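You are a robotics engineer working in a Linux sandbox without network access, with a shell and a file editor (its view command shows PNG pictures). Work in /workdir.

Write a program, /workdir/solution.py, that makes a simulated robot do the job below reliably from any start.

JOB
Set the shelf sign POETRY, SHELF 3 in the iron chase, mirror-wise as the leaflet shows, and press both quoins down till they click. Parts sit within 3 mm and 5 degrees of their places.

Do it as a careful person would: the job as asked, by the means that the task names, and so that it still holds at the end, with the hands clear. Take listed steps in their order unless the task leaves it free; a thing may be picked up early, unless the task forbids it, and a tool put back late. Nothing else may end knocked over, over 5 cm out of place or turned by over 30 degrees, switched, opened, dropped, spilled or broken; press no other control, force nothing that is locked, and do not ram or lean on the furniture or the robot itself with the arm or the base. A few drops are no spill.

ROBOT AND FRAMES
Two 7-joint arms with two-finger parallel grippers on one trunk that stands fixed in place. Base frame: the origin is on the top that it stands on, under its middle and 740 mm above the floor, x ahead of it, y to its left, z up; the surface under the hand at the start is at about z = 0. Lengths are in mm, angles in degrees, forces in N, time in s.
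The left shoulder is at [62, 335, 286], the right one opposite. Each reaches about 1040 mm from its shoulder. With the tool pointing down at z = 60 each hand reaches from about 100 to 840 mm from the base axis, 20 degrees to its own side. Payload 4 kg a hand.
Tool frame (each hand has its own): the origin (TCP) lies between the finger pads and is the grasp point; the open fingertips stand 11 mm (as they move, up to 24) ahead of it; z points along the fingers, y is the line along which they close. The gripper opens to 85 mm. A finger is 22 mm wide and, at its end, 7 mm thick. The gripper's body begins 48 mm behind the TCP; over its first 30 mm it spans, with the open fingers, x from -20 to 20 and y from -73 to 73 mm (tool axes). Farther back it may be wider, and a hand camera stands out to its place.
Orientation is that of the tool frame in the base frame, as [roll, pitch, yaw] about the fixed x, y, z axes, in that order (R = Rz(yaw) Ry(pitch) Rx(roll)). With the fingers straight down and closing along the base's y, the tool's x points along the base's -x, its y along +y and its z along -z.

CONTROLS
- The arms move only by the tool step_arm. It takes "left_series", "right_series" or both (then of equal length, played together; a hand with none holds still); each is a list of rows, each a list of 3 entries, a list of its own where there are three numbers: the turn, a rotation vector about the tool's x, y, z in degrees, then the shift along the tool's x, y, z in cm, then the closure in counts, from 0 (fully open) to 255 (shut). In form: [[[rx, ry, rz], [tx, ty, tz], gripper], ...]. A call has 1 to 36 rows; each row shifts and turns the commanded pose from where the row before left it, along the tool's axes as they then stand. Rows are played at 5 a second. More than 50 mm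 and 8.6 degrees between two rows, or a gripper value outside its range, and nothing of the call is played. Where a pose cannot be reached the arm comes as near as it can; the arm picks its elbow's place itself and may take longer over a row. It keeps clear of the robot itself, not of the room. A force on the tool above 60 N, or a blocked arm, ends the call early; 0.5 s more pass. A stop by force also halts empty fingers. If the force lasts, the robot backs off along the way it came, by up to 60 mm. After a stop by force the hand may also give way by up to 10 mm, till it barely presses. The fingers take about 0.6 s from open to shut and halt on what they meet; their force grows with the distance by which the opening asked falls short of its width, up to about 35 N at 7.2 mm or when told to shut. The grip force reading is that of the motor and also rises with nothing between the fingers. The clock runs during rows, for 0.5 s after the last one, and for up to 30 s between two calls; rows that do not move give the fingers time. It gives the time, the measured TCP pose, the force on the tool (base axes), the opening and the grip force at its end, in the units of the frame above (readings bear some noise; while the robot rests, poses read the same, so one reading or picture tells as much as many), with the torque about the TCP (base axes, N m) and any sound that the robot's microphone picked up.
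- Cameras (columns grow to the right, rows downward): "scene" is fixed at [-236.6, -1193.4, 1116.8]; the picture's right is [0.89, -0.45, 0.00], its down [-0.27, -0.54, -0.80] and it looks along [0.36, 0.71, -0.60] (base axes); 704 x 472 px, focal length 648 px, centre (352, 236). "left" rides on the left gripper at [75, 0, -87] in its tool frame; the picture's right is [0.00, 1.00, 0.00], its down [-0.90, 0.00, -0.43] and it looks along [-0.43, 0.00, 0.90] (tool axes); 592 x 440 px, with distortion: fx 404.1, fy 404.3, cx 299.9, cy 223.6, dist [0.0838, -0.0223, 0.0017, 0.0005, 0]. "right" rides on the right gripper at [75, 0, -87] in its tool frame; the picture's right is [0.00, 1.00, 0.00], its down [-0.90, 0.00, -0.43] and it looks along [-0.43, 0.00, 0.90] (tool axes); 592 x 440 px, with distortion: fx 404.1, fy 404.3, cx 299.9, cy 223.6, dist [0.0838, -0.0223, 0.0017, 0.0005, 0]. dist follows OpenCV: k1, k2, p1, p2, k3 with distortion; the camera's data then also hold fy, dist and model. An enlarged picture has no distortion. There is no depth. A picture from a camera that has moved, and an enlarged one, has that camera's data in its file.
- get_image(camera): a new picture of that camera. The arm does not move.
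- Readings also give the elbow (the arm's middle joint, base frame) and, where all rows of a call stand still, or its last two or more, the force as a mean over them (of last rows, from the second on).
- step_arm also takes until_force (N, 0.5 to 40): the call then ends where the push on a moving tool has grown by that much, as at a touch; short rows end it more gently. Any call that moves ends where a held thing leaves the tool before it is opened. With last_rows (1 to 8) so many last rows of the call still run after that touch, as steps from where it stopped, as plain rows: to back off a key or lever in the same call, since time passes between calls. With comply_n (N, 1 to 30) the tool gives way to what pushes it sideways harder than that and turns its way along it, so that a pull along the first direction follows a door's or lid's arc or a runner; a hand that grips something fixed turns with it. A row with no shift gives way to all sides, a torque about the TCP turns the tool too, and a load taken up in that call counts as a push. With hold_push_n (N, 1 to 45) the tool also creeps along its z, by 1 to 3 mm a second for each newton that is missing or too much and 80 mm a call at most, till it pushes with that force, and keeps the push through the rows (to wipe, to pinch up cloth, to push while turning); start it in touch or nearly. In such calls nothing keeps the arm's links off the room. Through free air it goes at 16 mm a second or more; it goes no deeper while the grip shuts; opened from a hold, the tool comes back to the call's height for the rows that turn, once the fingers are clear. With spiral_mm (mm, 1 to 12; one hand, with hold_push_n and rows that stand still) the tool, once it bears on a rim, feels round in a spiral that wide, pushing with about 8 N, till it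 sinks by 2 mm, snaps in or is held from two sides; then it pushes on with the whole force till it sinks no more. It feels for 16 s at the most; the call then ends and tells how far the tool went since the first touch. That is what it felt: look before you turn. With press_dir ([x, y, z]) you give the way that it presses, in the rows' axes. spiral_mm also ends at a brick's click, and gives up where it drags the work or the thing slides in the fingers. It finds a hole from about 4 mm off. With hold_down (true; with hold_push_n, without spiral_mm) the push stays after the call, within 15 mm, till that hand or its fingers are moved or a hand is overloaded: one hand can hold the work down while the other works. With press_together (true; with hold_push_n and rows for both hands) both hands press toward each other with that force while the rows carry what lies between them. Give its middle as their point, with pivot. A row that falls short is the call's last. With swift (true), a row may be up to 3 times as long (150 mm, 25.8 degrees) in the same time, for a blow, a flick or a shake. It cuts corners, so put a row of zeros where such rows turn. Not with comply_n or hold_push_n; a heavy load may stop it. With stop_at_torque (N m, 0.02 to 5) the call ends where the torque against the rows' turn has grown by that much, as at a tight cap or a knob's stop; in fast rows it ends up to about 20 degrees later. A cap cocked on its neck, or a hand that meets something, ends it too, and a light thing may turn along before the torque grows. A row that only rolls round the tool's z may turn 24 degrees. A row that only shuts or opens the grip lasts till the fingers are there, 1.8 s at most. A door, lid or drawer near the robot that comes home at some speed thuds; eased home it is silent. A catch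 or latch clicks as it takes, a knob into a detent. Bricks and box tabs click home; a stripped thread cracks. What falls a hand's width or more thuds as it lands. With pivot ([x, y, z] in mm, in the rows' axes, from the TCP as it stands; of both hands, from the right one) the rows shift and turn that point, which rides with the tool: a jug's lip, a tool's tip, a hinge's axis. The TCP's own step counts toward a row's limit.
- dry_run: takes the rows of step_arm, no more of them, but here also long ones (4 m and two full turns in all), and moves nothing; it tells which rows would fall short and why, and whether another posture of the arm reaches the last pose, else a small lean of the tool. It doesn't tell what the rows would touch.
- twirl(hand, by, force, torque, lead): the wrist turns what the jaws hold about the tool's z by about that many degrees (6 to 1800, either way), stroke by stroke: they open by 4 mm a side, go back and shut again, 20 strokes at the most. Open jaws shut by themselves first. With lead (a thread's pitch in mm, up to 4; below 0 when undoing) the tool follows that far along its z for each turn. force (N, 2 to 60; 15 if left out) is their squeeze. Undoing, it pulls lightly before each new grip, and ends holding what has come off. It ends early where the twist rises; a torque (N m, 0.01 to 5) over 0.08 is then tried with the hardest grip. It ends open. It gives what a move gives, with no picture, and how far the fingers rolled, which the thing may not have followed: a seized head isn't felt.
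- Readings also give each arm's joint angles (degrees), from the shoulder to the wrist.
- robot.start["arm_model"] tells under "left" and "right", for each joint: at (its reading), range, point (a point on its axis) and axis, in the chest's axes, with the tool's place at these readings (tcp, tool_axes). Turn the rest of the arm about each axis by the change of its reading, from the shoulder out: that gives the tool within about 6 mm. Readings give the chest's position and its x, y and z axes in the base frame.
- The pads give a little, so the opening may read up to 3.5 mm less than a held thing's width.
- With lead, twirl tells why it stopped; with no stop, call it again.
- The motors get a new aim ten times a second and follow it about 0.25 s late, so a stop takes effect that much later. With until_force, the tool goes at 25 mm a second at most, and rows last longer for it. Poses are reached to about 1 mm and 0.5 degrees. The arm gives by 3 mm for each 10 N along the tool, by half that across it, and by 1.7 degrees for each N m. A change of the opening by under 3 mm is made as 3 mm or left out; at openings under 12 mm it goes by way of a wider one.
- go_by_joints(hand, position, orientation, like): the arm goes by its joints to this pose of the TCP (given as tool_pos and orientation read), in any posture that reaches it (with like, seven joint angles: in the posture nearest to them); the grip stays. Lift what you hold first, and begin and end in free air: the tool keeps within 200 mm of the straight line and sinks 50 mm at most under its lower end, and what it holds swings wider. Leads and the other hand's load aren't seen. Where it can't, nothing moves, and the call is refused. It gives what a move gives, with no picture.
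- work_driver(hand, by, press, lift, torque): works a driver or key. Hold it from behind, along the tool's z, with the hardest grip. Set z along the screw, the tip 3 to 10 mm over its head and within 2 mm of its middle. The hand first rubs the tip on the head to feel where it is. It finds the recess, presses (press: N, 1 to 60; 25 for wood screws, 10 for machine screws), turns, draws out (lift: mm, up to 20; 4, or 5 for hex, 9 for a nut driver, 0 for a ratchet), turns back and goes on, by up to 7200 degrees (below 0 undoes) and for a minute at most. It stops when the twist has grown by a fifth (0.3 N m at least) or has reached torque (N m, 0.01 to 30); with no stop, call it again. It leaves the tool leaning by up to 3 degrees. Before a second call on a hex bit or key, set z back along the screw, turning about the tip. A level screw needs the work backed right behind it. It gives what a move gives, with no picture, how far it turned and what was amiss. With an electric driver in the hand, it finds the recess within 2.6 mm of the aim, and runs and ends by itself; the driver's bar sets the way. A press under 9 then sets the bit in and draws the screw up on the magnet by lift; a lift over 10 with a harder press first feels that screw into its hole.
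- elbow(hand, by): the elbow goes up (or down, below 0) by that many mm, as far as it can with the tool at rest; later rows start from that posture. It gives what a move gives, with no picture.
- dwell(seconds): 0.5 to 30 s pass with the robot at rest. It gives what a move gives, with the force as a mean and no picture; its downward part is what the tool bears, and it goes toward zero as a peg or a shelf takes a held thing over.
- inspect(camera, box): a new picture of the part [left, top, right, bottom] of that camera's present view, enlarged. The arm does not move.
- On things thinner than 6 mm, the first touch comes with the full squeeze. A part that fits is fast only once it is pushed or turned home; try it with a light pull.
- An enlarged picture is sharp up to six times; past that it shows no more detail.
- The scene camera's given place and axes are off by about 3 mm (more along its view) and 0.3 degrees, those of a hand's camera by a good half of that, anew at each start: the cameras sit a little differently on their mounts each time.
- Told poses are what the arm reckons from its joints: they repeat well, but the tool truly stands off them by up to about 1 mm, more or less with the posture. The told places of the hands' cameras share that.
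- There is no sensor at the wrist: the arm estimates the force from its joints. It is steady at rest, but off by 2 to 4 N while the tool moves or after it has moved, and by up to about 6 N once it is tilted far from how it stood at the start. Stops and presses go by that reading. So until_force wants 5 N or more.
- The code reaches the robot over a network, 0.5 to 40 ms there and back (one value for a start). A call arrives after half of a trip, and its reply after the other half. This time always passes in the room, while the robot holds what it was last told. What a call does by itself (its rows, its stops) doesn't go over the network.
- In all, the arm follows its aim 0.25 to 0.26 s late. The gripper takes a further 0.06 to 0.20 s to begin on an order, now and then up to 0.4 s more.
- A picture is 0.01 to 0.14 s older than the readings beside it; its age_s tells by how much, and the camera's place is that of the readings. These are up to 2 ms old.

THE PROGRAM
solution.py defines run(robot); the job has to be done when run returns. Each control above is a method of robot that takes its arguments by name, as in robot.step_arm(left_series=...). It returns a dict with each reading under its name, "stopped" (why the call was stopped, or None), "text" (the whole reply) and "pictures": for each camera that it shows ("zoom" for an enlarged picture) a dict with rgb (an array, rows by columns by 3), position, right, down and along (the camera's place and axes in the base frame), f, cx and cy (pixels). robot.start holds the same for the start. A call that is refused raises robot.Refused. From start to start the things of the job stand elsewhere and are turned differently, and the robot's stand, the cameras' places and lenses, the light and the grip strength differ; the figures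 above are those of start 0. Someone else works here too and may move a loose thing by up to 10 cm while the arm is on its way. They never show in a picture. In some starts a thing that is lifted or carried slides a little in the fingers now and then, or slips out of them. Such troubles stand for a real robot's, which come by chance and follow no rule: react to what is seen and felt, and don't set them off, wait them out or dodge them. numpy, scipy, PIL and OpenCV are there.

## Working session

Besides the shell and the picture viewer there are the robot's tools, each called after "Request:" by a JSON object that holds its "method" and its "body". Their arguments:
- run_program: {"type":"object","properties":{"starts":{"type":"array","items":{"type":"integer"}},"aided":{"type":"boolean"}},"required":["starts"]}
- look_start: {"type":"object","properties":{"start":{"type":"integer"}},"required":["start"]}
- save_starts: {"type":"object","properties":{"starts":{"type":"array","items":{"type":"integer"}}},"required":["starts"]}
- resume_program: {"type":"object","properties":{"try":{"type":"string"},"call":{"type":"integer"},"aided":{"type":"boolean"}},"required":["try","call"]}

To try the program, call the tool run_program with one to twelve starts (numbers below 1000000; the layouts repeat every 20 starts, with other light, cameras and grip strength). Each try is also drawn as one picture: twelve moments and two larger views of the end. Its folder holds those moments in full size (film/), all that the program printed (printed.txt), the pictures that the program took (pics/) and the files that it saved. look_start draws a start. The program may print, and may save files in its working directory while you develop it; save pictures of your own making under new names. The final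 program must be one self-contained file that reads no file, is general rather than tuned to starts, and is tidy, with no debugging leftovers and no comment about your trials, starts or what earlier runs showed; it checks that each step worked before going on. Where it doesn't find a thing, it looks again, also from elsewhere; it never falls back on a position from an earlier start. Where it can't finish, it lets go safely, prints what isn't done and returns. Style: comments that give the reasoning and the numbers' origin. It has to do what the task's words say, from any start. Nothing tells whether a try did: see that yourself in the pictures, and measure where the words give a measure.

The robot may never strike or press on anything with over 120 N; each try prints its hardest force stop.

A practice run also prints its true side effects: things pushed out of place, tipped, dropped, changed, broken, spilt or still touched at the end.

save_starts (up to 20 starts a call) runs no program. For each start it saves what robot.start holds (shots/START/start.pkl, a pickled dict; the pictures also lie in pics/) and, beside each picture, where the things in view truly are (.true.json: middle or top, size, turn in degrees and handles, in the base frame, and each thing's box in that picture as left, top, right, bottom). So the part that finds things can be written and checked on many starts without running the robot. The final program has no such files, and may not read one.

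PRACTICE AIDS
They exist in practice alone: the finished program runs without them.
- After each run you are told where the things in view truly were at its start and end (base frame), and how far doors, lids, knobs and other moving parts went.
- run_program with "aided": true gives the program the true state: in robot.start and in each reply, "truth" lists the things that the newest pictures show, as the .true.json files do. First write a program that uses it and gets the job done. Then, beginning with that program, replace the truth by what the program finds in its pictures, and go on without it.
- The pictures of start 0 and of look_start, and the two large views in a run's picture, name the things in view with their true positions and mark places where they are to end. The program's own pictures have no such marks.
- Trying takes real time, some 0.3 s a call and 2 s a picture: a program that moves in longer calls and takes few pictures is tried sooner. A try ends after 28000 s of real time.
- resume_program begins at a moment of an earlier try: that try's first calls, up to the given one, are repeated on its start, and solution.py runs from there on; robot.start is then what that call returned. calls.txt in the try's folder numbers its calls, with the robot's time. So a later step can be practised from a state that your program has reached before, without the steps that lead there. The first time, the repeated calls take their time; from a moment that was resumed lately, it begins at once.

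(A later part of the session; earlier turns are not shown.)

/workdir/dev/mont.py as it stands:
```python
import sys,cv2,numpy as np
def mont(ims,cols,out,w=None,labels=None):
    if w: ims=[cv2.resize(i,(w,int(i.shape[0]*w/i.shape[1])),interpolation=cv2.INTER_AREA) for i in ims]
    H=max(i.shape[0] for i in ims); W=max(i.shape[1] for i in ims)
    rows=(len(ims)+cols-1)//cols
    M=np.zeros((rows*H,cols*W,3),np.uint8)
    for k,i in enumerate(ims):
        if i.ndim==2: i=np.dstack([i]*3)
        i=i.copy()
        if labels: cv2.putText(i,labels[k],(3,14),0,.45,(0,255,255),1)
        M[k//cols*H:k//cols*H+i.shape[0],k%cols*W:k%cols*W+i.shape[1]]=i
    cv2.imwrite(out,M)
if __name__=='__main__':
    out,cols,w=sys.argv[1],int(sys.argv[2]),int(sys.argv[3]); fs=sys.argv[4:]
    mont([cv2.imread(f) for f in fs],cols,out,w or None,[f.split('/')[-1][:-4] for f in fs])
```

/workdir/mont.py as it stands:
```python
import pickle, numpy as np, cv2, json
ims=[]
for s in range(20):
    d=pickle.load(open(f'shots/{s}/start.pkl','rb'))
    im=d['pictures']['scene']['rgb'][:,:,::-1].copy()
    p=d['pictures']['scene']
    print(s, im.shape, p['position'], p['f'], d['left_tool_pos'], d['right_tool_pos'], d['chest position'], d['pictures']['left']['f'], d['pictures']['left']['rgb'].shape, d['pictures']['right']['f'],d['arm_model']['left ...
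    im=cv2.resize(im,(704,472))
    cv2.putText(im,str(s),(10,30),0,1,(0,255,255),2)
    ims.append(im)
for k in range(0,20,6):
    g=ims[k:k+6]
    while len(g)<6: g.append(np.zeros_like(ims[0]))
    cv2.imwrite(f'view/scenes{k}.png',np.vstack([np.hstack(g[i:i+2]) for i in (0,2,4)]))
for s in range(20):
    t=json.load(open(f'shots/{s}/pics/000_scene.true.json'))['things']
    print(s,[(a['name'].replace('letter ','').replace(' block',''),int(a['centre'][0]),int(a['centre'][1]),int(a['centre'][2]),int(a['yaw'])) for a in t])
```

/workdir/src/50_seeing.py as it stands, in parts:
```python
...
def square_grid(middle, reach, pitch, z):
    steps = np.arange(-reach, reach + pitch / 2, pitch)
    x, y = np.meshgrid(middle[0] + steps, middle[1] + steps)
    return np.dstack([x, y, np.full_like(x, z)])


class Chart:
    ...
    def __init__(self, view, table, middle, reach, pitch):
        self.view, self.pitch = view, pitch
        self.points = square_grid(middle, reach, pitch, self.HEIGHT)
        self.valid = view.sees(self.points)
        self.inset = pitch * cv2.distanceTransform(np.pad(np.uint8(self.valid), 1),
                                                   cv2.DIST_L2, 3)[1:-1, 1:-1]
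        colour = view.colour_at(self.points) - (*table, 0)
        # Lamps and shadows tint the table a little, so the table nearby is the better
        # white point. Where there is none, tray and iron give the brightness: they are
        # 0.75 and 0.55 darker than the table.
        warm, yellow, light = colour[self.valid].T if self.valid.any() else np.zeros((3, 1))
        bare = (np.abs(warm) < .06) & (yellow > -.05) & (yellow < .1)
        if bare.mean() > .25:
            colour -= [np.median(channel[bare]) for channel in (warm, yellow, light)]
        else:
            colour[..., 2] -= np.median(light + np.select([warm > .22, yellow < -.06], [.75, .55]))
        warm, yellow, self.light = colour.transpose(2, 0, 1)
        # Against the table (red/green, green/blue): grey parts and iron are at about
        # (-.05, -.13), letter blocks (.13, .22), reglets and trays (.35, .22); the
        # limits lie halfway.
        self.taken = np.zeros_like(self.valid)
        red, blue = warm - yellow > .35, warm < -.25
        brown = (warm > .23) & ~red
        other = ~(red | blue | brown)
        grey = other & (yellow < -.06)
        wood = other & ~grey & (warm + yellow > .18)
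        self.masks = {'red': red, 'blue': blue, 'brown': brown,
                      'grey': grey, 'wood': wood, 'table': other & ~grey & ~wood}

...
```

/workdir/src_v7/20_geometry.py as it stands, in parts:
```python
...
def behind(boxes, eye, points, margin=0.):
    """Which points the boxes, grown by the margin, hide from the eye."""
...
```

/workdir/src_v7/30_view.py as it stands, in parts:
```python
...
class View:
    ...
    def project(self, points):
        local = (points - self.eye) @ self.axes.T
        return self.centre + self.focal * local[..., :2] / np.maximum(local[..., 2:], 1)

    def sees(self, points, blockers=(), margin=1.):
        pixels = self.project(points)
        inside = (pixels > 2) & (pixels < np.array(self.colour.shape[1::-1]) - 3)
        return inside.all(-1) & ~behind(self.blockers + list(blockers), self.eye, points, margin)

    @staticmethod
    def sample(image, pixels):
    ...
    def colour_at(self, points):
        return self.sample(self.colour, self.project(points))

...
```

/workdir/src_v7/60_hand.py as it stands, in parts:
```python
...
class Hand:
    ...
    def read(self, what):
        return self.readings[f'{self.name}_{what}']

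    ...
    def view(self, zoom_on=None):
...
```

```bash
cd /workdir; cat src/70_plan.py; cat src/20_geometry.py; cat src/10_head.py
```

```text
# ---------------------------------------------------------------------------
# Where each part belongs, and the moves that get it there
# ---------------------------------------------------------------------------

HOVER = 45.         # carried this much higher, a part clears letters in a tray by 16 mm
SET_DOWN = 1.2      # a part is let go this far up, as the tool's height is unsure by 1 mm
PUSH_BACK = PAD_WIDTH / 2 + 4       # a push begins with the pads' edge 4 mm short of the part


class Slot:
    """A part's home in the chase's frame, and where along it the fingers may hold it."""

    def __init__(self, name, x, y, offsets, turn=0, gap=0.):
        self.kind, self.offsets = KINDS[name], offsets
        # How far under its top the fingertips go. They have to stay above what is beside it,
        # so a deeper grip means a higher drop. Beside the first line there is only the rim.
        self.depth = 5.5 + (RELIEF + 3 * (y > 20)) * self.kind.is_letter
        self.home = at_rest(self.kind, spin(Z, turn), (x, y), CHASE.floor)
        self.release = shifted(self.home, -gap * Y)

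    def shortfall(self, part):
        """How far a part in the chase has yet to go toward the right wall and the far one."""
        return (corners((self.home, self.kind.size)).min(0) - corners(part.box).min(0))[:2]

    def is_short(self, part):
        """The job allows 3 mm; a straight look measures to about half a mm."""
        return self.shortfall(part).max() > 2.5

    def takes(self, part):
        """Whether a part in the chase lies so near that a push or two will bring it home."""
        near = 3 if self.kind.is_quoin else 10
        return (part.kind is self.kind and part.is_upright
                and abs(part.place[2] - self.home[2, 3]) < 2
                and min(map(part.strays_from, (self.release, self.home))) < near)


def leaflet_slots():
    """The leaflet's steps. Mirrored, the lines read from the right wall leftward."""
    slots, far = [], FAR_WALL
    for line in (['quad', *'POETRY', 'quad'], [*'SHELF', 'word space', '3']):
        right = RIGHT_WALL
        for name in line:
            width = KINDS[name].size[0]
            # The pads stay 2 mm short of the neighbour; more, if they lean towards it.
            offset = min(0, (width - PAD_WIDTH) / 2 - 2)
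            slots.append(Slot(name, right - width / 2, far - 17, (offset, offset - 3)))
            right -= width
        middle = RIGHT_WALL - KINDS['long reglet'].size[0] / 2
        if 'word space' in line:
            # Only over the word space is the line low enough to leave room for a finger.
            slots.append(Slot('long reglet', middle, far - 41, [slots[-2].home[0, 3] - middle + 1]))
        else:
            # Here there is no such room: the reglet is put down short and pushed home.
            slots.append(Slot('long reglet', middle, far - 41, (0, -20, 20), gap=18))
        far -= 48
    # The short reglet is held beside the low quad. The quoins lie between the lugs.
    return slots + [Slot('short reglet', RIGHT_WALL - 167, FAR_WALL - 48, (21,), turn=90),
                    Slot('blue quoin', 7.5 - RIGHT_WALL, 6.8, (0,), turn=90),
                    Slot('red quoin', 14.8, 7.5 - FAR_WALL, (0,))]


SLOTS = leaflet_slots()


class Move:
    """Which hand takes a part at which pose, how far opened, and where it puts it."""

    def __init__(self, hand, part, pick, opening):
        self.hand, self.part, self.pick, self.opening = hand, part, pick, opening
        # The part's pose in the tool frame, once the pads have centred it and turned it square.
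        hold = np.linalg.inv(pick) @ part.pose
        self.hold = frame(hold[:3, 3] * (X + Z), squared(hold[:3, :3], Y))
        self.width = width_for(frame(), (self.hold, part.kind.size))
        self.put = None
        self.slot = None    # stays None for a move to a free spot
        self.way_there = self.way_on = None     # to above the pick, and on to above the put

    @property
    def boxes(self):
        """The hand with the part in it, in the tool frame."""
        return hand_boxes(self.width) + [(self.hold, self.part.kind.size)]


def width_for(tool, box):
    return np.abs(tool[:3, 1] @ box[0][:3, :3]) @ box[1]


def gripping(box, tip, yaw, tilt):
    """The tool's pose whose fingertips end at this point once they hold the box."""
    tool = pointing(tip, yaw, tilt)
    return tool @ frame(-tip_ahead(min(width_for(tool, box), WIDE_OPEN)) * Z)


def lowest(boxes):
    return min(corners(box)[:, 2].min() for box in boxes)


def room(tool, opening, obstacles):
    """The hand's least gap to the obstacles. Its bulk, roughly modelled, counts 5 mm less."""
    boxes = moved(tool, hand_boxes(opening))
    fingers, bulk = boxes[:4], boxes[4:]
    return min(clearance(fingers, obstacles), clearance(bulk, obstacles) - 5, lowest(bulk) - 5)


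def release_opening(width):
    """3 mm a side free the part, and keep the fingers off the line beyond the reglet."""
    return min(WIDE_OPEN, width + 6)


class Planner:
    """Chooses among grips and ways by price. Prices only rank them: 10 is a clear drawback."""

    def __init__(self, scene, hands, make_way):
        self.scene, self.hands, self.make_way = scene, hands, make_way
        self.failed = []    # the moves that were begun and not finished

    # -- grips: each is (price, tool pose, the tool's pose at the slot or its tilt at a spot)

    def setting_grips(self, part, slot):
        """Shallow grips across the line, as the fingers have to stay above the walls."""
        kind = part.kind
        poses = [pose for pose in (part.pose @ frame(axes=axes) for axes in kind.alike)
                 if pose[2, 2] > .9]
        for offset, yaw, tilt in itertools.product(slot.offsets, (0, 180), (0, 12, -12, 24, -24)):
            tip = (offset, 0, kind.size[2] / 2 - slot.depth)
            grip = gripping((frame(), kind.size), tip, yaw, tilt)
            price = abs(tilt) / 2 + abs(offset - slot.offsets[0]) / 3
            for pose in poses:
                yield price, pose @ grip, self.scene.chase @ slot.release @ grip

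    @staticmethod
    def level_yaws(part):
        """The yaws that close the fingers along or across the part's most level edge."""
        edge = part.pose[:3, np.argmin(np.abs(part.pose[2, :3]))]
        return [yaw for yaw in heading(edge) + np.arange(0, 360, 90)
                if width_for(pointing(part.place, yaw), part.box) < WIDE_OPEN - 10]

    @staticmethod
    def tip_over_middle(part, up, tilt, margin):
        """How far above the part's middle the tips end.

        The pads have to clear the table, and a tall part must not reach far into the hand.
        """
        half_height = np.abs(up @ part.pose[:3, :3]) @ part.kind.size / 2
        return max(-4, half_height - 21,
                   margin + PAD_WIDTH / 2 * abs(np.sin(np.radians(tilt))) - half_height)

    def rolling_grips(self, part):
        """Grips from which a quarter turn about the fingers' line brings the top up.

        The hand starts low on the camera's side and ends with the camera on top.
        """
        # A reglet on its side is too long to be gripped by its ends. It is stood on end first.
        upward = 0 if part.kind.material == 'brown' and abs(part.pose[2, 1]) > .9 else 2
        tops = [part.pose[:3, :3] @ axes[:, upward] for axes in part.kind.alike]
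        for yaw, tilt in itertools.product(self.level_yaws(part), (-30, -24, -36)):
            ahead = spin(Z, yaw)[:, 0]
            if all(top[2] < -.9 for top in tops) or any(top @ ahead > .9 for top in tops):
                tip = (part.place + Z * self.tip_over_middle(part, Z, tilt, 1.5)
                       + ahead * self.tip_over_middle(part, ahead, tilt + 90, 1.5))
                yield abs(tilt + 30) / 2, gripping(part.box, tip, yaw, tilt), tilt + 90

    def shifting_grips(self, part):
        """Any grip that will do to take a part out of a tight spot."""
        for yaw, tilt in itertools.product(self.level_yaws(part), (0, 15, -15, 30, -30, 45, 60)):
            # Its own axes nearest to the pads' width, to the fingers' line, and to upright.
            alignment = np.abs(spin(Z, yaw).T @ part.pose[:3, :3])
            (ahead, _, up), askew = alignment.argmax(1), np.sqrt(1.001 - alignment[1].max() ** 2)
            deep = self.tip_over_middle(part, Z, tilt, 2.5)
            shallow = part.kind.size[up] / 2 - 5 - RELIEF * (part.kind.is_letter and up == 2)
            if askew > .42:
                shallow = -2    # over 25 degrees: the pads meet edges, and have to reach below them
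            # At least 7 mm of the pads' width stay on the part; twice that on a long reglet.
            length = part.kind.size[ahead]
            farthest = min(length / 2 + 4, length * .4 + 12)
            offsets = np.linspace(-farthest, farthest, 7 + 2 * int(length / 25))
            for along, height in itertools.product(offsets, {deep, max(deep, shallow)}):
                tip = part.place + part.pose[:3, ahead] * along + Z * height
                yield (abs(tilt) / 3 + 25 * abs(along) / length + (height - deep) / 2 + 30 * askew,
                       gripping(part.box, tip, yaw, tilt), tilt)

    def next_grips(self, part, slot):
        """The grips that bring it on. Of a fallen quoin, foot and top aren't known yet."""
        if part.is_upright:
            return () if part.has_fallen else self.setting_grips(part, slot)
        if part.is_flat and not (part.has_fallen and part.kind.is_quoin):
            return self.rolling_grips(part)
        return ()

    # -- sifting them

    def drop_at(self, put, width):
        """How far above its seat a part has to be let go, for the fingers to clear the rest.

        The gap of 1.4 mm covers the tool's 1 mm of error. Over 8 mm, a part might topple.
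        """
        forme = [(slot.home, slot.kind.size) for slot in SLOTS[:len(self.scene.forme)]]
        obstacles = moved(self.scene.chase, CHASE.boxes + forme) + self.scene.tall_boxes()
        for drop in np.arange(SET_DOWN, 8.5, .5):
            if all(room(shifted(put, drop * Z), opening, obstacles) > 1.4
                   for opening in (width, release_opening(width))):
                return drop
        return None

    def picks(self, part, grips, obstacles, gap):
        """(move, aim) for the grips that a hand reaches with this gap to spare, best first."""
        priced = []
        for (price, pick, aim), hand in itertools.product(grips, self.hands):
            price += hand.strain(pick) + (hand.strain(aim) if np.ndim(aim) else 0)
            # Changing hands, and winding the wrist, take time.
            price += 5 * hand.parked + abs(hand.polar(pick)[3] - hand.twist) / 100
            price += 30 * sum(move.hand is hand and np.linalg.norm((move.pick - pick)[:3, 3]) < 6
                              and angle_between(move.pick, pick) < 8 for move in self.failed)
            if price < np.inf:
                priced.append((price, hand, pick, aim))
        for _, hand, pick, aim in sorted(priced, key=lambda entry: entry[0]):
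            # 8 mm a side forgive any error of sight; in a tight spot 4.5 have to do.
            width = width_for(pick, part.box)
            opening = next((opening for opening in np.minimum(WIDE_OPEN, [width + 16, width + 9])
                            if min(room(shifted(pick, up * Z), opening, obstacles)
                                   for up in (0, HOVER)) > gap), None)
            if opening and (not np.ndim(aim) or self.drop_at(aim, width)):
                yield Move(hand, part, pick, opening), aim

    @staticmethod
    def free_spots(part, obstacles):
        """Spots on the bare table where either hand works well: the roomy and near ones first."""
        wanted = part.kind.size.max() * .4 + 30
        spots = [np.array([x, y, 0]) for x in range(160, 500, 30) for y in range(-450, 451, 30)]
        pole = np.array([1, 1, 60])
        gaps = [clearance([(frame(spot), pole)], obstacles, wanted) for spot in spots]
        priced = [(np.linalg.norm(spot - part.place) + 20 * (wanted - gap), spot)
                  for spot, gap in zip(spots, gaps) if gap > 30]
        return [spot for _, spot in sorted(priced, key=lambda entry: entry[0])]

    def puts_on_table(self, move, tilt, slot, obstacles):
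        """Poses that leave the part flat on a free spot from which its next move is easy."""
        hand, kind = move.hand, move.part.kind
        for spot in self.free_spots(move.part, obstacles):
            for twist in sorted(range(-150, 151, 30), key=abs):
                pose = pointing(spot, heading(spot - hand.shoulder) + twist, tilt) @ move.hold
                later = Part(kind, laid_flat(kind, frame(spot, pose[:3, :3]), 0))
                put = later.pose @ np.linalg.inv(move.hold)
                pads = lowest(moved(put, finger_boxes(move.width)))
                put = shifted(put, (SET_DOWN + max(0, 1 - pads)) * Z)
                if (hand.strain(put) < 5 and room(put, move.opening, obstacles) > 6
                        and clearance([later.box], obstacles) > 15
                        and any(self.picks(later, self.next_grips(later, slot), obstacles, 4))):
                    yield put

    def find_ways(self, move, obstacles):
        """Give the move its ways; return whether they are clear and the robot can follow them."""
        hand, hover = move.hand, shifted(move.pick, HOVER * Z)
        move.way_there = hand.route(hand.aim, hover, obstacles, hand_boxes(move.opening),
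                                    hand.twist)
        move.way_on = hand.route(hover, shifted(move.put, HOVER * Z), obstacles, move.boxes)
        if not (move.way_there and move.way_on):
            return False
        self.make_way(hand)
        return hand.can_follow(move.way_there, [move.pick, hover], move.way_on, [move.put])

    def plan(self, part, slot):
        """The part's next move: to its slot or the right way up, else out of its corner."""
        obstacles = self.scene.obstacles(but=part)
        for grips, gap in ((self.next_grips(part, slot), 3), (self.shifting_grips(part), 3),
                           (self.next_grips(part, slot), 1), (self.shifting_grips(part), 1)):
            for move, aim in itertools.islice(self.picks(part, grips, obstacles, gap), 24):
                if np.ndim(aim):
                    puts, move.slot = [shifted(aim, self.drop_at(aim, move.width) * Z)], slot
                else:
                    # Neighbouring ones would fail alike, so only every eighth is tried.
                    puts = self.puts_on_table(move, aim, slot, obstacles)
                    puts = itertools.islice(puts, 0, 40, 8)
                for move.put in puts:
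                    if self.find_ways(move, obstacles):
                        return move
        return None

    def has_room(self, tip, yaw, but=None):
        """Whether the shut fingers can stand upright with their tips at this point."""
        return room(pointing(tip + tip_ahead(0) * Z, yaw), 0, self.scene.obstacles(but)) > 1.4

    def shoves(self, part):
        """(fingertips' start, yaw, stroke) of pushes that free a part, the most freeing first."""
        bottom = lowest([part.box])
        beside = [box for box in self.scene.obstacles(but=part)
                  if corners(box)[:, 2].max() > bottom + 3]
        # It may brush along things, as it turns and gives way when it does.
        tightest, options = min(0, clearance([part.box], beside)) - 3, []
        for way in (spin(Z, bearing) @ X for bearing in range(0, 360, 15)):
            gaps = (clearance([(shifted(part.pose, mm * way), part.kind.size)], beside, 25)
                    for mm in range(5, 61, 5))
            gaps = list(itertools.takewhile(lambda gap: gap > tightest, gaps))
            if len(gaps) > 2:
                # Along a wall the gap stays the same; then the longest stroke helps most.
                best = 2 + np.argmax(gaps[2:] + np.arange(len(gaps) - 2) / 4)
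                options.append((gaps[best], way, 5 * best + 5))
        for _, way, mm in sorted(options, key=lambda option: -option[0]):
            rear = part.place * (X + Y) + way * ((corners(part.box) - part.place) @ way).min()
            for aside, z, back, turn in itertools.product(
                    sorted(range(-15, 16, 3), key=abs), (bottom + 2.5, part.top - 4),
                    (PUSH_BACK, PAD_THICKNESS + 3), (0, 90, 15, -15, 75, -75)):
                tip = rear - back * way + aside * np.cross(Z, way) + z * Z
                yaw, stroke = heading(way) + turn, way * (mm + 4)
                if all(self.has_room(tip + stroke * k / 4, yaw, but=part if k else None)
                       for k in range(5)):
                    yield tip, yaw, stroke
                    break

    def best_shove(self, part):
        """The first push after which the part can be gripped; else any, or None."""
        shoves, obstacles = list(self.shoves(part)), self.scene.obstacles(but=part)
        for tip, yaw, stroke in shoves:
            later = Part(part.kind, shifted(part.pose, stroke * (1 - 4 / np.linalg.norm(stroke))))
            if any(self.picks(later, self.shifting_grips(later), obstacles, 1)):
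                return tip, yaw, stroke
        return shoves[0] if shoves else None

    def reach_any(self, options):
        """The first (hand, pose, way there) of these (price, hand, pose) that can be played."""
        obstacles = self.scene.obstacles()
        priced = [(price + hand.strain(pose) + 5 * hand.parked, hand, pose)
                  for price, hand, pose in options]
        for price, hand, pose in sorted(priced, key=lambda entry: entry[0]):
            if price < np.inf and room(pose, WIDE_OPEN, obstacles) > 5:
                way = hand.route(hand.aim, pose, obstacles, hand_boxes(WIDE_OPEN), hand.twist)
                if way:
                    self.make_way(hand)
                    if hand.can_follow(way):
                        return hand, pose, way
        return None


# ---------------------------------------------------------------------------
# Geometry. A frame is a 4 x 4 matrix; a box is (frame of its middle, size).
# ---------------------------------------------------------------------------

X, Y, Z = np.eye(3)


def spin(axis, degrees):
    return Rotation.from_rotvec(np.asarray(axis, float) * degrees, degrees=True).as_matrix()


def frame(place=(0, 0, 0), axes=np.eye(3)):
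    result = np.eye(4)
    result[:3, :3], result[:3, 3] = axes, place
    return result


def shifted(pose, by):
    """The pose moved by a vector of the frame that it is given in."""
    return frame(by) @ pose


def carry(pose, points):
    return np.asarray(points, float) @ pose[:3, :3].T + pose[:3, 3]


def angle_between(a, b):
    return np.degrees(Rotation.from_matrix(a[:3, :3].T @ b[:3, :3]).magnitude())


def squared(axes, to):
    """The axes, turned the shortest way that lays one of them along this direction."""
    nearest = axes[:, np.argmax(np.abs(to @ axes))]
    return Rotation.align_vectors([to], [nearest * np.sign(nearest @ to)])[0].as_matrix() @ axes


def heading(vector):
    return np.degrees(np.arctan2(vector[1], vector[0]))


def wrapped(degrees):
    return (degrees + 180) % 360 - 180


def box_between(low, high):
    low, high = np.array(low, float), np.array(high, float)
    return frame((low + high) / 2), np.abs(high - low)


def moved(pose, boxes):
    return [(pose @ middle, size) for middle, size in boxes]


def corners(box):
    return carry(box[0], np.array(list(itertools.product((-.5, .5), repeat=3))) * box[1])


def clearance(first, second, enough=40.):
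    """The least gap between two sets of boxes (separating axes; < 0 is overlap)."""
    if not first or not second:
        return enough
    (pose_a, size_a), (pose_b, size_b) = (map(np.array, zip(*s)) for s in (first, second))
    apart = pose_a[:, None, :3, 3] - pose_b[None, :, :3, 3]
    radii = (np.linalg.norm(size_a, axis=1)[:, None] + np.linalg.norm(size_b, axis=1)) / 2
    i, j = np.nonzero(np.linalg.norm(apart, axis=2) - radii < enough)
    if not len(i):
        return enough
    a, b = (pose[k, :3, :3].transpose(0, 2, 1) for pose, k in ((pose_a, i), (pose_b, j)))
    axes = np.concatenate([a, b, np.cross(a[:, :, None], b[:, None]).reshape(-1, 9, 3)], 1)
    length = np.linalg.norm(axes, axis=2)
    gap = np.abs(axes @ apart[i, j, :, None])
    for own, size in ((a, size_a[i]), (b, size_b[j])):
        gap -= np.abs(axes @ own.transpose(0, 2, 1)) @ size[:, :, None] / 2
    gap = np.where(length > 1e-3, gap[..., 0] / np.maximum(length, 1e-3), -np.inf)
    return min(enough, gap.max(1).min())


def behind(boxes, eye, points, margin=0.):
    """Which points the boxes, grown by the margin, hide from the eye."""
    hidden = np.zeros(points.shape[:-1], bool)
    for pose, size in boxes:
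        start = (eye - pose[:3, 3]) @ pose[:3, :3]
        ray = (points - eye) @ pose[:3, :3] + 1e-9
        one, other = ((side * (size / 2 + margin) - start) / ray for side in (-1, 1))
        enter, leave = np.minimum(one, other).max(-1), np.maximum(one, other).min(-1)
        hidden |= (enter < leave) & (enter < 1) & (leave > 0)
    return hidden
"""Set POETRY / SHELF 3 in the iron chase, mirror-wise, and lock it with the quoins.

The hand cameras survey the table. In the leaflet's order, each part is then looked at
closely, picked up, measured in the fingers, lowered a little short of its place, slid
home against the wall and its neighbour, and checked; what is still short is pushed home.
Last, each quoin is pressed till it is heard to click, and the whole is looked over.

A part that has been moved or has fallen is sought anew. If it lies the wrong way up, or
where the grip for setting can't get at it, it is rolled over or taken to a free spot.

Lengths are in mm, angles in degrees, forces in N.
"""

import collections
import contextlib
import itertools

import cv2
import numpy as np
from scipy.ndimage import maximum_filter1d
from scipy.optimize import differential_evolution
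from scipy.spatial import ConvexHull
from scipy.spatial.transform import Rotation
```

```bash
cd /workdir; cp -r src src_v8; python3 - <<'EOF'
p='src/50_seeing.py'; s=open(p).read()
s=s.replace("""    x, y = np.meshgrid(middle[0] + steps, middle[1] + steps)
    return np.dstack([x, y, np.full_like(x, z)])
""","""    # Single precision is ample, and a survey holds eight grids of 440000 cells at once.
    x, y = np.meshgrid(np.float32(middle[0] + steps), np.float32(middle[1] + steps))
    return np.dstack([x, y, np.full_like(x, z)])
""")
s=s.replace("colour = view.colour_at(self.points) - (*table, 0)","colour = view.colour_at(self.points) - np.float32([*table, 0])")
s=s.replace("warm, yellow, self.light = colour.transpose(2, 0, 1)","warm, yellow, self.light = cv2.split(colour)")
open(p,'w').write(s)
p='src/30_view.py'; s=open(p).read()
old="""        pixels = self.project(points)
        inside = (pixels > 2) & (pixels < np.array(self.colour.shape[1::-1]) - 3)
        return inside.all(-1) & ~behind(self.blockers + list(blockers), self.eye, points, margin)
"""
new="""        pixels = self.project(points)
        seen = ((pixels > 2) & (pixels < np.array(self.colour.shape[1::-1]) - 3)).all(-1)
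        seen[seen] = ~behind(self.blockers + list(blockers), self.eye, points[seen], margin)
        return seen
"""
assert old in s
open(p,'w').write(s.replace(old,new))
EOF
grep -n "\.sees(" src/*.py; python3 dev/t_mem.py 040_start203
```

```text
src/30_view.py:76:        keep = facing.any(1) & view.sees(points, blockers)
src/50_seeing.py:32:        self.valid = view.sees(self.points)
src/50_seeing.py:106:        return self.view.sees(points).all() and np.abs(points - middle)[:, :2].max() < reach
src/50_seeing.py:305:        if view.sees(corners((pose, part.kind.size))[1::2]).mean() < .7:
start rss 11240 kB anon 3500 kB peak 11240 kB
np cv2 rss 44128 kB anon 16972 kB peak 44128 kB
scipy rss 92532 kB anon 43480 kB peak 92532 kB
lib rss 97796 kB anon 47256 kB peak 97796 kB
calib rss 106268 kB anon 49272 kB peak 127112 kB
chart rss 144768 kB anon 87196 kB peak 170880 kB
chart rss 169808 kB anon 112236 kB peak 195964 kB
chart rss 192348 kB anon 134776 kB peak 216212 kB
chart rss 216540 kB anon 158968 kB peak 240340 kB
calib rss 222320 kB anon 164748 kB peak 240340 kB
chart rss 243344 kB anon 185772 kB peak 263780 kB
chart rss 261788 kB anon 204216 kB peak 291484 kB
chart rss 282828 kB anon 225256 kB peak 311964 kB
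chart rss 305088 kB anon 247516 kB peak 331240 kB
(444, 592, 3) (666, 666, 3) {'points': (5.322672, dtype('float32'), False), 'valid': (0.443556, dtype('bool'), False), 'inset': (1.774224, dtype('float32'), False), 'light': (1.774224, dtype('float32'), False), 'taken': (0.443556, dtype('bool'), False)}Traceback (most recent call last):
  File "/workdir/dev/t_mem.py", line 29, in <module>
    sc.find_fixtures(charts); mem('fix')
    ~~~~~~~~~~~~~~~~^^^^^^^^
  File "/workdir/src/50_seeing.py", line 282, in find_fixtures
    for pose in find_open_boxes(charts, CHASE, lambda chart: chart.tidied(filled(
                ~~~~~~~~~~~~~~~^^^^^^^^^^^^^^^^^^^^^^^^^^^^^^^^^^^^^^^^^^^^^^^^^^
            chart.tidied(chart.masks['grey'] & (chart.light < -.25), 4)), 30)):
            ^^^^^^^^^^^^^^^^^^^^^^^^^^^^^^^^^^^^^^^^^^^^^^^^^^^^^^^^^^^^^^^^^^
  File "/workdir/src/50_seeing.py", line 120, in find_open_boxes
    pose, size = chart.frame_round(blob)
                 ~~~~~~~~~~~~~~~~~^^^^^^
  File "/workdir/src/50_seeing.py", line 82, in frame_round
    middle, size, angle = cv2.minAreaRect(np.float32(self.points[mask][:, :2]))
                          ~~~~~~~~~~~~~~~^^^^^^^^^^^^^^^^^^^^^^^^^^^^^^^^^^^^^^
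cv2.error: OpenCV(4.12.0) /io/opencv/modules/imgproc/src/convhull.cpp:143: error: (-215:Assertion failed) total >= 0 && (depth == CV_32F || depth == CV_32S) in function 'convexHull'
```

```bash
cd /workdir; sed -i 's/cv2.minAreaRect(np.float32(self.points\[mask\]\[:, :2\]))/cv2.minAreaRect(self.points[mask][:, :2].copy())/' src/50_seeing.py; grep -n -E "(chart|self|charts\[0\])\.points|square_grid|self\.grid|\.light" src/*.py; python3 dev/t_mem.py 040_start203 | tail -5
```

```text
src/30_view.py:65:        self.points, self.along, self.faces, self.inked = map(np.array, zip(*rows))
src/30_view.py:72:        points = carry(pose, self.points)
src/50_seeing.py:17:def square_grid(middle, reach, pitch, z):
src/50_seeing.py:31:        self.points = square_grid(middle, reach, pitch, self.HEIGHT)
src/50_seeing.py:32:        self.valid = view.sees(self.points)
src/50_seeing.py:35:        colour = view.colour_at(self.points) - np.float32([*table, 0])
src/50_seeing.py:45:        warm, yellow, self.light = cv2.split(colour)
src/50_seeing.py:62:        hull = cv2.convexHull(np.int32((flat - self.points[0, 0])[:, :2] / self.pitch * 16))
src/50_seeing.py:82:        middle, size, angle = cv2.minAreaRect(self.points[mask][:, :2].copy())
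src/50_seeing.py:94:        ground = eye + (self.points[cells] - eye) * eye[2] / (eye[2] - self.HEIGHT)
src/50_seeing.py:105:        middle, reach = self.points.mean((0, 1)), np.ptp(self.points[..., 0]) / 2
src/50_seeing.py:137:    cells = [chart.points[blob] for chart in charts
src/50_seeing.py:138:             for blob in chart.blobs(chart.tidied(chart.masks['grey'] & (chart.light > -.4), 8),
src/50_seeing.py:140:             if chart.points[blob][:, 0].min() > 400 and abs(chart.points[blob][:, 1].mean()) < 430]
src/50_seeing.py:168:    eye, flat = chart.view.eye, chart.points[blob].mean(0)
src/50_seeing.py:202:    colour = view.colour_at(square_grid(middle, 60 * pitch, pitch, top))
src/50_seeing.py:283:                chart.tidied(chart.masks['grey'] & (chart.light < -.25), 4)), 30)):
src/50_seeing.py:323:            in_chase = CHASE.covers(self.chase, chart.points, 4)
src/50_seeing.py:326:                      grey=masks['grey'] & (chart.light > np.where(in_chase, -.25, -.7)))
src/50_seeing.py:328:            chart.taken |= TRAY.covers(tray, chart.points, 4)
src/50_seeing.py:329:            blocks['brown'] &= ~TRAY.covers(tray, chart.points, 4)
src/50_seeing.py:336:        dip = cv2.morphologyEx(chart.light, cv2.MORPH_BLACKHAT,
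src/50_seeing.py:338:        ink = (masks['grey'] | masks['table']) & ((chart.light < -.85) | (dip > .55)) & ~in_chase
src/50_seeing.py:344:            distance = np.linalg.norm(chart.points - chart.points[cell], axis=2)
src/50_seeing.py:363:            ray = chart.points[patch].mean(0) - chart.view.eye
src/50_seeing.py:371:            middle = chart.points[patch].mean(0)
src/55_hunt.py:26:        self.grid = self.charts[0].points
src/55_hunt.py:27:        self.heights = np.zeros(self.grid.shape[:2], np.float32)
src/55_hunt.py:29:            hull = cv2.convexHull(np.int32(np.rint((corners(box) - self.grid[0, 0])[:, :2])))
src/55_hunt.py:42:        index = np.int32(np.clip(points - self.grid[0, 0] + .5, 0, len(self.grid) - 1))
src/55_hunt.py:48:        in_chase = CHASE.covers(scene.chase, chart.points, 4)
src/55_hunt.py:49:        dark = (masks['grey'] | masks['table']) & (chart.light < np.where(in_chase, -.25, -.7))
src/55_hunt.py:77:            ray = (self.grid - view.eye) * (view.eye[2] - z) / (view.eye[2] - Chart.HEIGHT)
src/55_hunt.py:98:        return chart.points[max(patches, key=lambda patch: patch.sum() / (
src/55_hunt.py:99:            50 + np.linalg.norm((chart.points[patch].mean(0) - near)[:2])))].mean(0)
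(444, 592, 3) (666, 666, 3) {'points': (5.322672, dtype('float32'), False), 'valid': (0.443556, dtype('bool'), False), 'inset': (1.774224, dtype('float32'), False), 'light': (1.774224, dtype('float32'), False), 'taken': (0.443556, dtype('bool'), False)}
fix rss 307016 kB anon 247812 kB peak 334112 kB
upd rss 340508 kB anon 277868 kB peak 375456 kB
203 missing {} extra [] trays 2 leaf ([576.0, 50.0], 0.1) err [1.43 1.14] [2.   2.75] ['chase [-1.8  2. ] 0.0']
freed rss 335320 kB anon 272680 kB peak 375456 kB
```

```bash
cd /workdir; python3 - <<'EOF'
p='src/50_seeing.py'; s=open(p).read()
old="""        middle, reach = self.points.mean((0, 1)), np.ptp(self.points[..., 0]) / 2
        return self.view.sees(points).all() and np.abs(points - middle)[:, :2].max() < reach
"""
new="""        inside = (points > self.points[0, 0]) & (points < self.points[-1, -1])
        return self.view.sees(points).all() and inside[:, :2].all()
"""
assert old in s
open(p,'w').write(s.replace(old,new))
EOF
ls runs/040_start206/pics | grep png | tr '\n' ' '; wc -l runs/040_start206/calls.txt; awk '{print $1,$2,$4}' runs/040_start206/calls.txt | sed -n 120,215p | tr '\n' ';'; cat dev/vv.py; cat dev/tail.py
```

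```text
000_left.png 000_right.png 000_scene.png 006_zoom.png 007_zoom.png 010_zoom.png 012_zoom.png 014_zoom.png 019_zoom.png 020_zoom.png 023_zoom.png 025_zoom.png 027_zoom.png 031_zoom.png 036_zoom.png 040_zoom.png 047_zoom.png 055_zoom.png 060_zoom.png 064_zoom.png 072_zoom.png 080_zoom.png 084_zoom.png 089_zoom.png 097_zoom.png 105_zoom.png 112_zoom.png 117_zoom.png 123_zoom.png 131_zoom.png 136_zoom.png 140_zoom.png 149_zoom.png 156_zoom.png 161_zoom.png 165_zoom.png 172_zoom.png 179_zoom.png 186_zoom.png 189_zoom.png 196_zoom.png 204_zoom.png 208_zoom.png 212_zoom.png 219_zoom.png 227_zoom.png 230_zoom.png 234_zoom.png 237_zoom.png 243_zoom.png 251_zoom.png 254_zoom.png 263_zoom.png 267_zoom.png 270_zoom.png 273_zoom.png 280_zoom.png 297_zoom.png 302_zoom.png 305_zoom.png 311_zoom.png 317_zoom.png 324_zoom.png 328_zoom.png 332_zoom.png 336_zoom.png 342_zoom.png 350_zoom.png 354_zoom.png 357_zoom.png 363_zoom.png 371_zoom.png 375_zoom.png 379_zoom.png 385_zoom.png 392_zoom.png 397_zoom.png 401_zoom.png 407_zoom.png 414_zoom.png 421_zoom.png 428_zoom.png 443_zoom.png 447_zoom.png 454_zoom.png 461_zoom.png 465_zoom.png 469_zoom.png 475_zoom.png 483_zoom.png 486_zoom.png 490_zoom.png 493_zoom.png 499_zoom.png 506_zoom.png 510_zoom.png 514_zoom.png 521_zoom.png 528_zoom.png 531_zoom.png 535_zoom.png 536_zoom.png 537_zoom.png 541_zoom.png 558_zoom.png 559_zoom.png 560_zoom.png 563_zoom.png 570_zoom.png 577_zoom.png 581_zoom.png 582_zoom.png 583_zoom.png 588_zoom.png 604_zoom.png 605_zoom.png 606_zoom.png 610_zoom.png 627_zoom.png 628_zoom.png 629_zoom.png 632_zoom.png 638_zoom.png 645_zoom.png 648_zoom.png 651_zoom.png 658_zoom.png 667_zoom.png 620 runs/040_start206/calls.txt
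120 155.0 inspect;121 155.8 step_arm;122 157.2 step_arm;123 158.8 step_arm;124 159.8 step_arm;125 167.5 step_arm;126 169.0 step_arm;127 169.0 inspect;128 169.7 step_arm;129 171.2 step_arm;130 172.7 step_arm;131 173.4 step_arm;132 174.5 step_arm;133 175.2 step_arm;134 175.2 inspect;135 175.3 dry_run;136 175.6 dry_run;137 180.4 step_arm;138 180.4 inspect;139 181.9 step_arm;140 181.9 dry_run;141 184.4 step_arm;142 184.4 inspect;143 185.2 step_arm;144 186.6 step_arm;145 188.2 step_arm;146 188.9 step_arm;147 194.7 step_arm;148 194.7 inspect;149 195.4 step_arm;150 196.9 step_arm;151 198.4 step_arm;152 199.1 step_arm;153 200.0 step_arm;154 200.7 step_arm;155 200.7 inspect;156 202.5 step_arm;157 207.8 go_by_joints;158 207.8 dry_run;159 208.0 dry_run;160 214.5 step_arm;161 214.5 inspect;162 215.2 dry_run;163 216.4 step_arm;164 216.4 inspect;165 217.1 step_arm;166 218.6 step_arm;167 220.2 step_arm;168 221.1 step_arm;169 227.4 step_arm;170 227.4 inspect;171 228.1 step_arm;172 229.6 step_arm;173 231.1 step_arm;174 231.8 step_arm;175 233.2 step_arm;176 233.9 step_arm;177 233.9 inspect;178 234.0 dry_run;179 234.3 dry_run;180 239.2 step_arm;181 239.2 inspect;182 240.3 step_arm;183 240.3 dry_run;184 241.6 step_arm;185 241.6 inspect;186 242.4 step_arm;187 243.9 step_arm;188 245.5 step_arm;189 246.4 step_arm;190 252.9 step_arm;191 252.9 inspect;192 253.6 step_arm;193 255.1 step_arm;194 256.6 step_arm;195 257.3 step_arm;196 258.7 step_arm;197 259.4 step_arm;198 259.4 inspect;199 259.7 dry_run;200 261.1 step_arm;201 261.1 inspect;202 261.2 dry_run;203 261.5 dry_run;204 262.6 step_arm;205 262.6 inspect;206 263.1 dry_run;207 264.9 step_arm;208 264.9 inspect;209 265.6 step_arm;210 267.1 step_arm;211 268.0 step_arm;212 268.9 step_arm;213 270.2 step_arm;214 270.2 inspect;215 271.0 step_arm;import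 sys; sys.path.insert(0,'/workdir/dev')
from lib import *
def scene_of(q):
    sc=Scene(); sc.chase,sc.leaflet,sc.trays=q['chase'],q['leaflet'],q['trays']
    for n,P,e in q['loose']: sc.loose.append(Part(KINDS.get(n,LUMP),P)); sc.loose[-1].examined=e
    sc.forme=[Part(KINDS[n],P) for n,P in q['forme']]; return sc
def load(run,n):
    run=sorted(glob.glob(f'/workdir/runs/{run}*'))[0]
    d=pickle.load(open(f'{run}/v/{n}.pkl','rb')); c=d['pic']; c['rgb']=cv2.imdecode(c['rgb'],1)
    v=View(c,d['eye'],d['blockers']); v.rgb=c['rgb']; v.tool=d['tool']; v.table=d['table']
    return v,scene_of(d['scene'])
def overlay(v,sc,k=1,extra=()):
    im=cv2.resize(np.ascontiguousarray(v.rgb[:,:,::-1]),None,fx=k,fy=k,interpolation=cv2.INTER_CUBIC)
    if sc.chase is not None:
        draw(v.rgb,v,CHASE.outline,sc.chase,k,sc.forme_boxes(),im)
        for p in sc.forme: draw(v.rgb,v,p.kind.outline,sc.chase@p.pose,k,sc.forme_boxes(but=p),im,(255,255,0))
    for p in sc.loose+list(extra): draw(v.rgb,v,p.kind.outline,p.pose,k,(),im,(255,0,255))
    return im
COL={'red':(0,0,255),'blue':(255,0,0),'brown':(20,70,140),'grey':(160,160,160),'wood':(0,220,255),'table':(0,80,0)}
def chartim(ch):
    im=cv2.remap(np.ascontiguousarray(ch.view.rgb[:,:,::-1]),ch.view.project(ch.points).astype(np.float32),None,cv2.INTER_LINEAR); im[~ch.valid]//=3
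    m=np.zeros_like(im)
    for k,c in COL.items(): m[ch.masks[k]&ch.valid]=c
    return np.hstack([im,m])[::-1].copy()
if __name__=='__main__':
    # vv.py run [plain] n n n
    a=sys.argv[2:]; plain=a[0]=='p'; a=a[plain:]
    ims=[]
    for n in a:
        v,sc=load(sys.argv[1],n); ims.append(np.ascontiguousarray(v.rgb[:,:,::-1]) if plain else overlay(v,sc))
    mont(ims,min(3,len(ims)) if len(ims)!=4 else 2,'/workdir/view/a.png',labels=a)
# ---- dev tail
import pickle, os, time, glob, sys, traceback
np.set_printoptions(suppress=True,precision=1,linewidth=200)
LOG=open('log.txt','w'); NV=[0]; NC=[0]; T0=time.time(); JOB=[]; STAGE=[-1]
def log(*a): print(*a,file=LOG,flush=True)
def f1(v): return '('+' '.join(f'{x:.1f}' for x in np.ravel(v))+')'
def pp(P): return f1(P[:3,3])+f'h{heading(P[:3,0]):.1f}'+('' if P[2,2]>.999 else 'up'+f1(P[:3,2]))
def tp(P): return f1(P[:3,3])+f1(yaw_and_tilt(P))
class Spy:
    def __init__(s,r): s._r=r; s.start=r.start; s.Refused=r.Refused; s.t=r.start['time_s']
    def __getattr__(s,n):
        def f(**k):
            r=getattr(s._r,n)(**k); NC[0]+=1
            if n=='step_arm':
                s.t=r['time_s']; h='left' if 'left_series' in k else 'right'
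                ex={a:b for a,b in r.items() if not a.startswith(('left','right','chest','text','time','pict','stopped','truth','head'))}
                if r['stopped'] or ex: log(f'   #{NC[0]} t{s.t} STOP',h,(r['stopped'] or '').replace('the force on the tool changed by as much as was asked','touch').split(';')[0],ex or '',r[h+'_tool_pos'],r[h+'_contact_force'],r[h+'_opening'])
            if n=='go_by_joints' and r['stopped']: log('   GBJ',r['text'][:200])
            if n=='dry_run' and 'every row is in reach' not in r['text']: log('   dry',r['text'][:160])
            return r
        return f
_view=Hand.view
def _v(self,zoom_on=None):
    pics=[]; op=self.picture
    def pic(*a): pics.append(op(*a)); return pics[-1]
    self.picture=pic; v=_view(self,zoom_on); del self.picture
    NV[0]+=1; v.n=NV[0]; os.makedirs('v',exist_ok=True); sc=JOB[0].scene
    c=dict(pics[-1]); c['rgb']=cv2.imencode('.png',np.ascontiguousarray(c['rgb']))[1]
    m=JOB[0].held
    pickle.dump(dict(pic=c,eye=v.eye,blockers=v.blockers,tool=self.pose,table=self.table,scene=dump_scene(sc),held=m and (m.part.kind.name,m.hold)),open(f'v/{v.n}.pkl','wb'))
    return v
Hand.view=_v
def dump_scene(sc): return dict(chase=sc.chase,leaflet=sc.leaflet,trays=list(sc.trays),loose=[(p.kind.name,p.pose,p.examined) for p in sc.loose],fallen=[p.has_fallen for p in sc.loose],forme=[(p.kind.name,p.pose) for p in sc.forme])
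def wrap(cls,name,after=None,before=None):
    f=getattr(cls,name)
    def g(self,*a,**k):
        b=before(self,*a,**k) if before else None
        try: r=f(self,*a,**k)
        except (Mishap,Stuck) as e:
            if not getattr(e,'told',0): log(f'  !! {name} #{NC[0]} v{NV[0]}',type(e).__name__,e); e.told=1
            raise
        if after: after(self,r,b,*a,**k)
        return r
    setattr(cls,name,g)
def save(self):
    n=len(self.scene.forme)
    if not self.held:
        os.makedirs('s',exist_ok=True); ms=self.missing
        pickle.dump(dict(scene=dump_scene(self.scene),hands=[(h.aim,h.counts,h.parked,h.eye,h.table) for h in self.hands],job=(ms and (ms.kind.name,ms.pose),self.in_doubt,[SLOTS.index(s) for s in self.locked])),open(f's/{NC[0]}.pkl','wb'))
    if n!=STAGE[0]:
        STAGE[0]=n; log(f'== {n} {SLOTS[n].kind.name if n<20 else "press"} call {NC[0]} t {self.hands[0].robot.t} real {time.time()-T0:.0f}')
wrap(Job,'step',before=save)
wrap(Job,'survey',after=lambda s,r,b,*a:log(' survey',f'v{NV[0]}','chase',None if s.scene.chase is None else pp(s.scene.chase),'trays',len(s.scene.trays),len(s.scene.loose),' '.join(p.kind.name[:5]+'(%d,%d)'%tuple(p.place[:2]) for p in s.scene.loose)))
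wrap(Job,'examine',before=lambda s,p,*a:list(s.scene.loose),after=lambda s,r,b,p,*a:log(' exam',f'v{NV[0]}',p.kind.name,pp(p.pose),'->',[q.kind.name+pp(q.pose)+'*'*q.examined for q in s.scene.loose if q not in b],'gone',[q.kind.name for q in b if q not in s.scene.loose and q is not p]))
wrap(Job,'hunt',before=lambda s,*a:(NC[0],NV[0]),after=lambda s,r,b,k,pl:log(f' HUNT #{b[0]} v{b[1]+1}-{NV[0]}',k.name,f1(pl),'->',r and pp(r.pose),FITS[-1]))
wrap(Job,'push_home',before=lambda s,p,sl:log(f' PUSH #{NC[0]}',p.kind.name,f1(sl.shortfall(p))))
wrap(Job,'shove',after=lambda s,r,b,p:log(f' DRAG #{NC[0]}',p.kind.name,f1(b),'->',f1(p.place)),before=lambda s,p:p.place)
wrap(Job,'put_back',before=lambda s:log(f' BACK #{NC[0]}'))
wrap(Job,'review',before=lambda s:log(f' REVIEW #{NC[0]}'))
wrap(Job,'press_quoin',before=lambda s,p,sl:log(f' PRESS #{NC[0]}',sl.kind.name))
for n in('bring_on','put_in_chase','put_on_table','find','park'): wrap(Job,n)
FITS=[]; _fit=fit
def fit(views,outline,pose,*a,**k):
    p,s=_fit(views,outline,pose,*a,**k); FITS.append(f'{s:.2f}'+f1((p-pose)[:2,3])+f'{angle_between(p,pose):.1f}'); SC[id(outline),tuple(np.round(p[:2,3],3))]=s; return p,s
SC={}
wrap(Scene,'refit_chase',after=lambda s,r,b,v,*a,turns=(0,):log('   chase',f'v{v.n}',*FITS[-len(turns):]))
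def offs(sc,p,sl):
    s=SC.get((id(p.kind.outline),tuple(np.round((sc.chase@p.pose)[:2,3],3))))
    return p.kind.name[:2]+f1([*(p.pose-sl.home)[:2,3],(wrapped(heading(p.pose[:3,0])-heading(sl.home[:3,0]))+90)%180-90])+('' if s is None else f'{s:.2f}'[1:])
def _fo(s,k): return ' '.join(offs(s,p,sl) for p,sl in list(zip(s.forme,SLOTS))[k:])
wrap(Job,'check_seat',after=lambda s,r,b,v,p,sl:log('   seat',offs(s.scene,p,sl),'DOUBT'*int(s.in_doubt)))
wrap(Job,'review',after=lambda s,r,b:log('   forme',_fo(s.scene,0)))
wrap(Scene,'measure',after=lambda s,r,b,v,p,re:r or log('   amiss',p.kind.name,f'v{v.n}',FITS[-1]))
wrap(Job,'pick_up',after=lambda s,r,b,move:log(' pick',f'#{NC[0]} v{NV[0]}',move.hand.name,tp(move.pick),'->',tp(move.put),'slot' if move.slot else 'spot','op',move.hand.read('opening'),f'w{move.width:.1f}','fit',FITS[-1]))
_ch=Job.check_hold
def _c(move,view):
    P=move.hand.pose@move.hold; p,sc=_fit([view],move.part.kind.outline,P,[(False,Z,5)]); _ch(move,view)
    log('   hold',move.part.kind.name[:5],f'v{view.n}',f'{sc:.2f}',f'sag {(P-p)[2,3]:.1f}')
Job.check_hold=staticmethod(_c)
def _lg(self,move):
    h=move.hand
    if move.slot: log('   put',f1((np.linalg.inv(self.scene.chase@move.slot.release)@h.pose@move.hold)[:3,3]),'F',h.read('contact_force'),'op',h.read('opening'))
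wrap(Job,'let_go',before=_lg)
def _fin(self):
    log(f'== END call {NC[0]} t {self.hands[0].robot.t} real {time.time()-T0:.0f} locked {len(self.locked)}')
wrap(Job,'wind_up',before=_fin)
def RESUME(robot):
    ds=[pickle.load(open(f,'rb')) for f in open('/workdir/dev/resume.txt').read().split()]
    return min(ds,key=lambda d:sum(np.linalg.norm(x[0][:3,3]-robot.start[h+'_tool_pos']) for h,x in zip(('left','right'),d['hands'])))
_init=Job.__init__
def _i(self,robot):
    _init(self,Spy(robot)); JOB[:]=[self]
    if robot.start['time_s']>0:
        d=RESUME(robot); sc=self.scene; q=d['scene']
        sc.chase,sc.leaflet,sc.trays=q['chase'],q['leaflet'],q['trays']
        for k,(n,P,e) in enumerate(q['loose']): sc.loose.append(Part(KINDS.get(n,LUMP),P)); sc.loose[-1].examined=e; sc.loose[-1].has_fallen=q.get('fallen',[0]*99)[k]
        sc.forme=[Part(KINDS[n],P) for n,P in q['forme']]
        for h,x in zip(self.hands,d['hands']): h.aim,h.counts,h.parked,h.eye,h.table=x
        ms,self.in_doubt,lk=d.get('job',(None,False,[])); self.missing=ms and Part(KINDS[ms[0]],ms[1]); self.locked=[SLOTS[k] for k in lk]
Job.__init__=_i

_mv=Hand.move
def _m(self,poses,*a,**k):
    r=_mv(self,poses,*a,**k)
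    if r=='it fell short': log('   SHORT',self.name,'want',tp(poses[-1]),'got',tp(self.pose),'j',self.read('joint angles'),self.readings['text'][:200].replace('\n','|'))
    return r
Hand.move=_m

def print(*a,file=None,**k):
    import builtins
    if file is None and 'looking again' in str(a[0]): return
    builtins.print(*a,file=file,**k)
```

```bash
cd /workdir; awk '{print $1,$2,$4}' runs/040_start206/calls.txt | sed -n 215,310p | tr '\n' ';'; python3 - <<'EOF'
import sys; sys.path.insert(0,'dev')
import cv2
from mont import mont
ns=[254,263,267,270,273,280,297,302,305,311,317,324]
mont([cv2.resize(cv2.imread(f'runs/040_start206/pics/{n:03d}_zoom.png'),None,fx=.66,fy=.66,interpolation=cv2.INTER_AREA) for n in ns],4,'view/a.png',labels=list(map(str,ns)))
EOF
```

```text
215 271.0 step_arm;216 272.4 step_arm;217 274.0 step_arm;218 274.7 step_arm;219 275.6 step_arm;220 276.3 step_arm;221 276.3 inspect;222 276.6 dry_run;223 277.9 step_arm;224 277.9 inspect;225 278.0 dry_run;226 281.9 step_arm;227 282.6 step_arm;228 284.3 step_arm;229 286.0 step_arm;230 286.7 step_arm;231 287.6 step_arm;232 287.6 inspect;233 287.7 dry_run;234 287.9 dry_run;235 294.4 step_arm;236 294.4 inspect;237 295.0 dry_run;238 296.3 step_arm;239 296.3 inspect;240 297.1 dry_run;241 302.2 step_arm;242 302.2 inspect;243 303.0 step_arm;244 304.5 step_arm;245 306.1 step_arm;246 306.8 step_arm;247 310.6 step_arm;248 310.6 inspect;249 311.6 step_arm;250 312.4 step_arm;251 313.1 step_arm;252 313.8 step_arm;253 317.1 step_arm;254 317.8 step_arm;255 319.1 step_arm;256 319.8 step_arm;257 320.7 step_arm;258 321.6 step_arm;259 324.6 step_arm;260 335.3 go_by_joints;261 335.6 dry_run;262 339.6 step_arm;263 339.6 inspect;264 339.8 dry_run;265 340.1 dry_run;266 347.8 step_arm;267 349.7 step_arm;268 349.7 inspect;269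 350.3 dry_run;270 351.6 step_arm;271 351.6 inspect;272 353.9 step_arm;273 366.0 go_by_joints;274 366.0 dry_run;275 370.5 step_arm;276 370.5 inspect;277 371.3 step_arm;278 372.8 step_arm;279 373.7 step_arm;280 374.4 step_arm;281 377.7 step_arm;282 377.7 inspect;283 378.4 step_arm;284 379.7 step_arm;285 381.4 step_arm;286 382.1 step_arm;287 383.0 step_arm;288 383.7 step_arm;289 383.7 inspect;290 384.0 dry_run;291 387.7 step_arm;292 387.7 inspect;293 387.9 dry_run;294 388.2 dry_run;295 392.3 step_arm;296 392.3 inspect;297 393.8 step_arm;298 393.8 dry_run;299 395.1 step_arm;300 395.1 inspect;301 395.9 step_arm;302 397.4 step_arm;303 398.8 step_arm;304 399.6 step_arm;305 405.4 step_arm;306 405.4 inspect;307 406.1 step_arm;308 407.5 step_arm;309 409.0 step_arm;310 409.7 step_arm;
```

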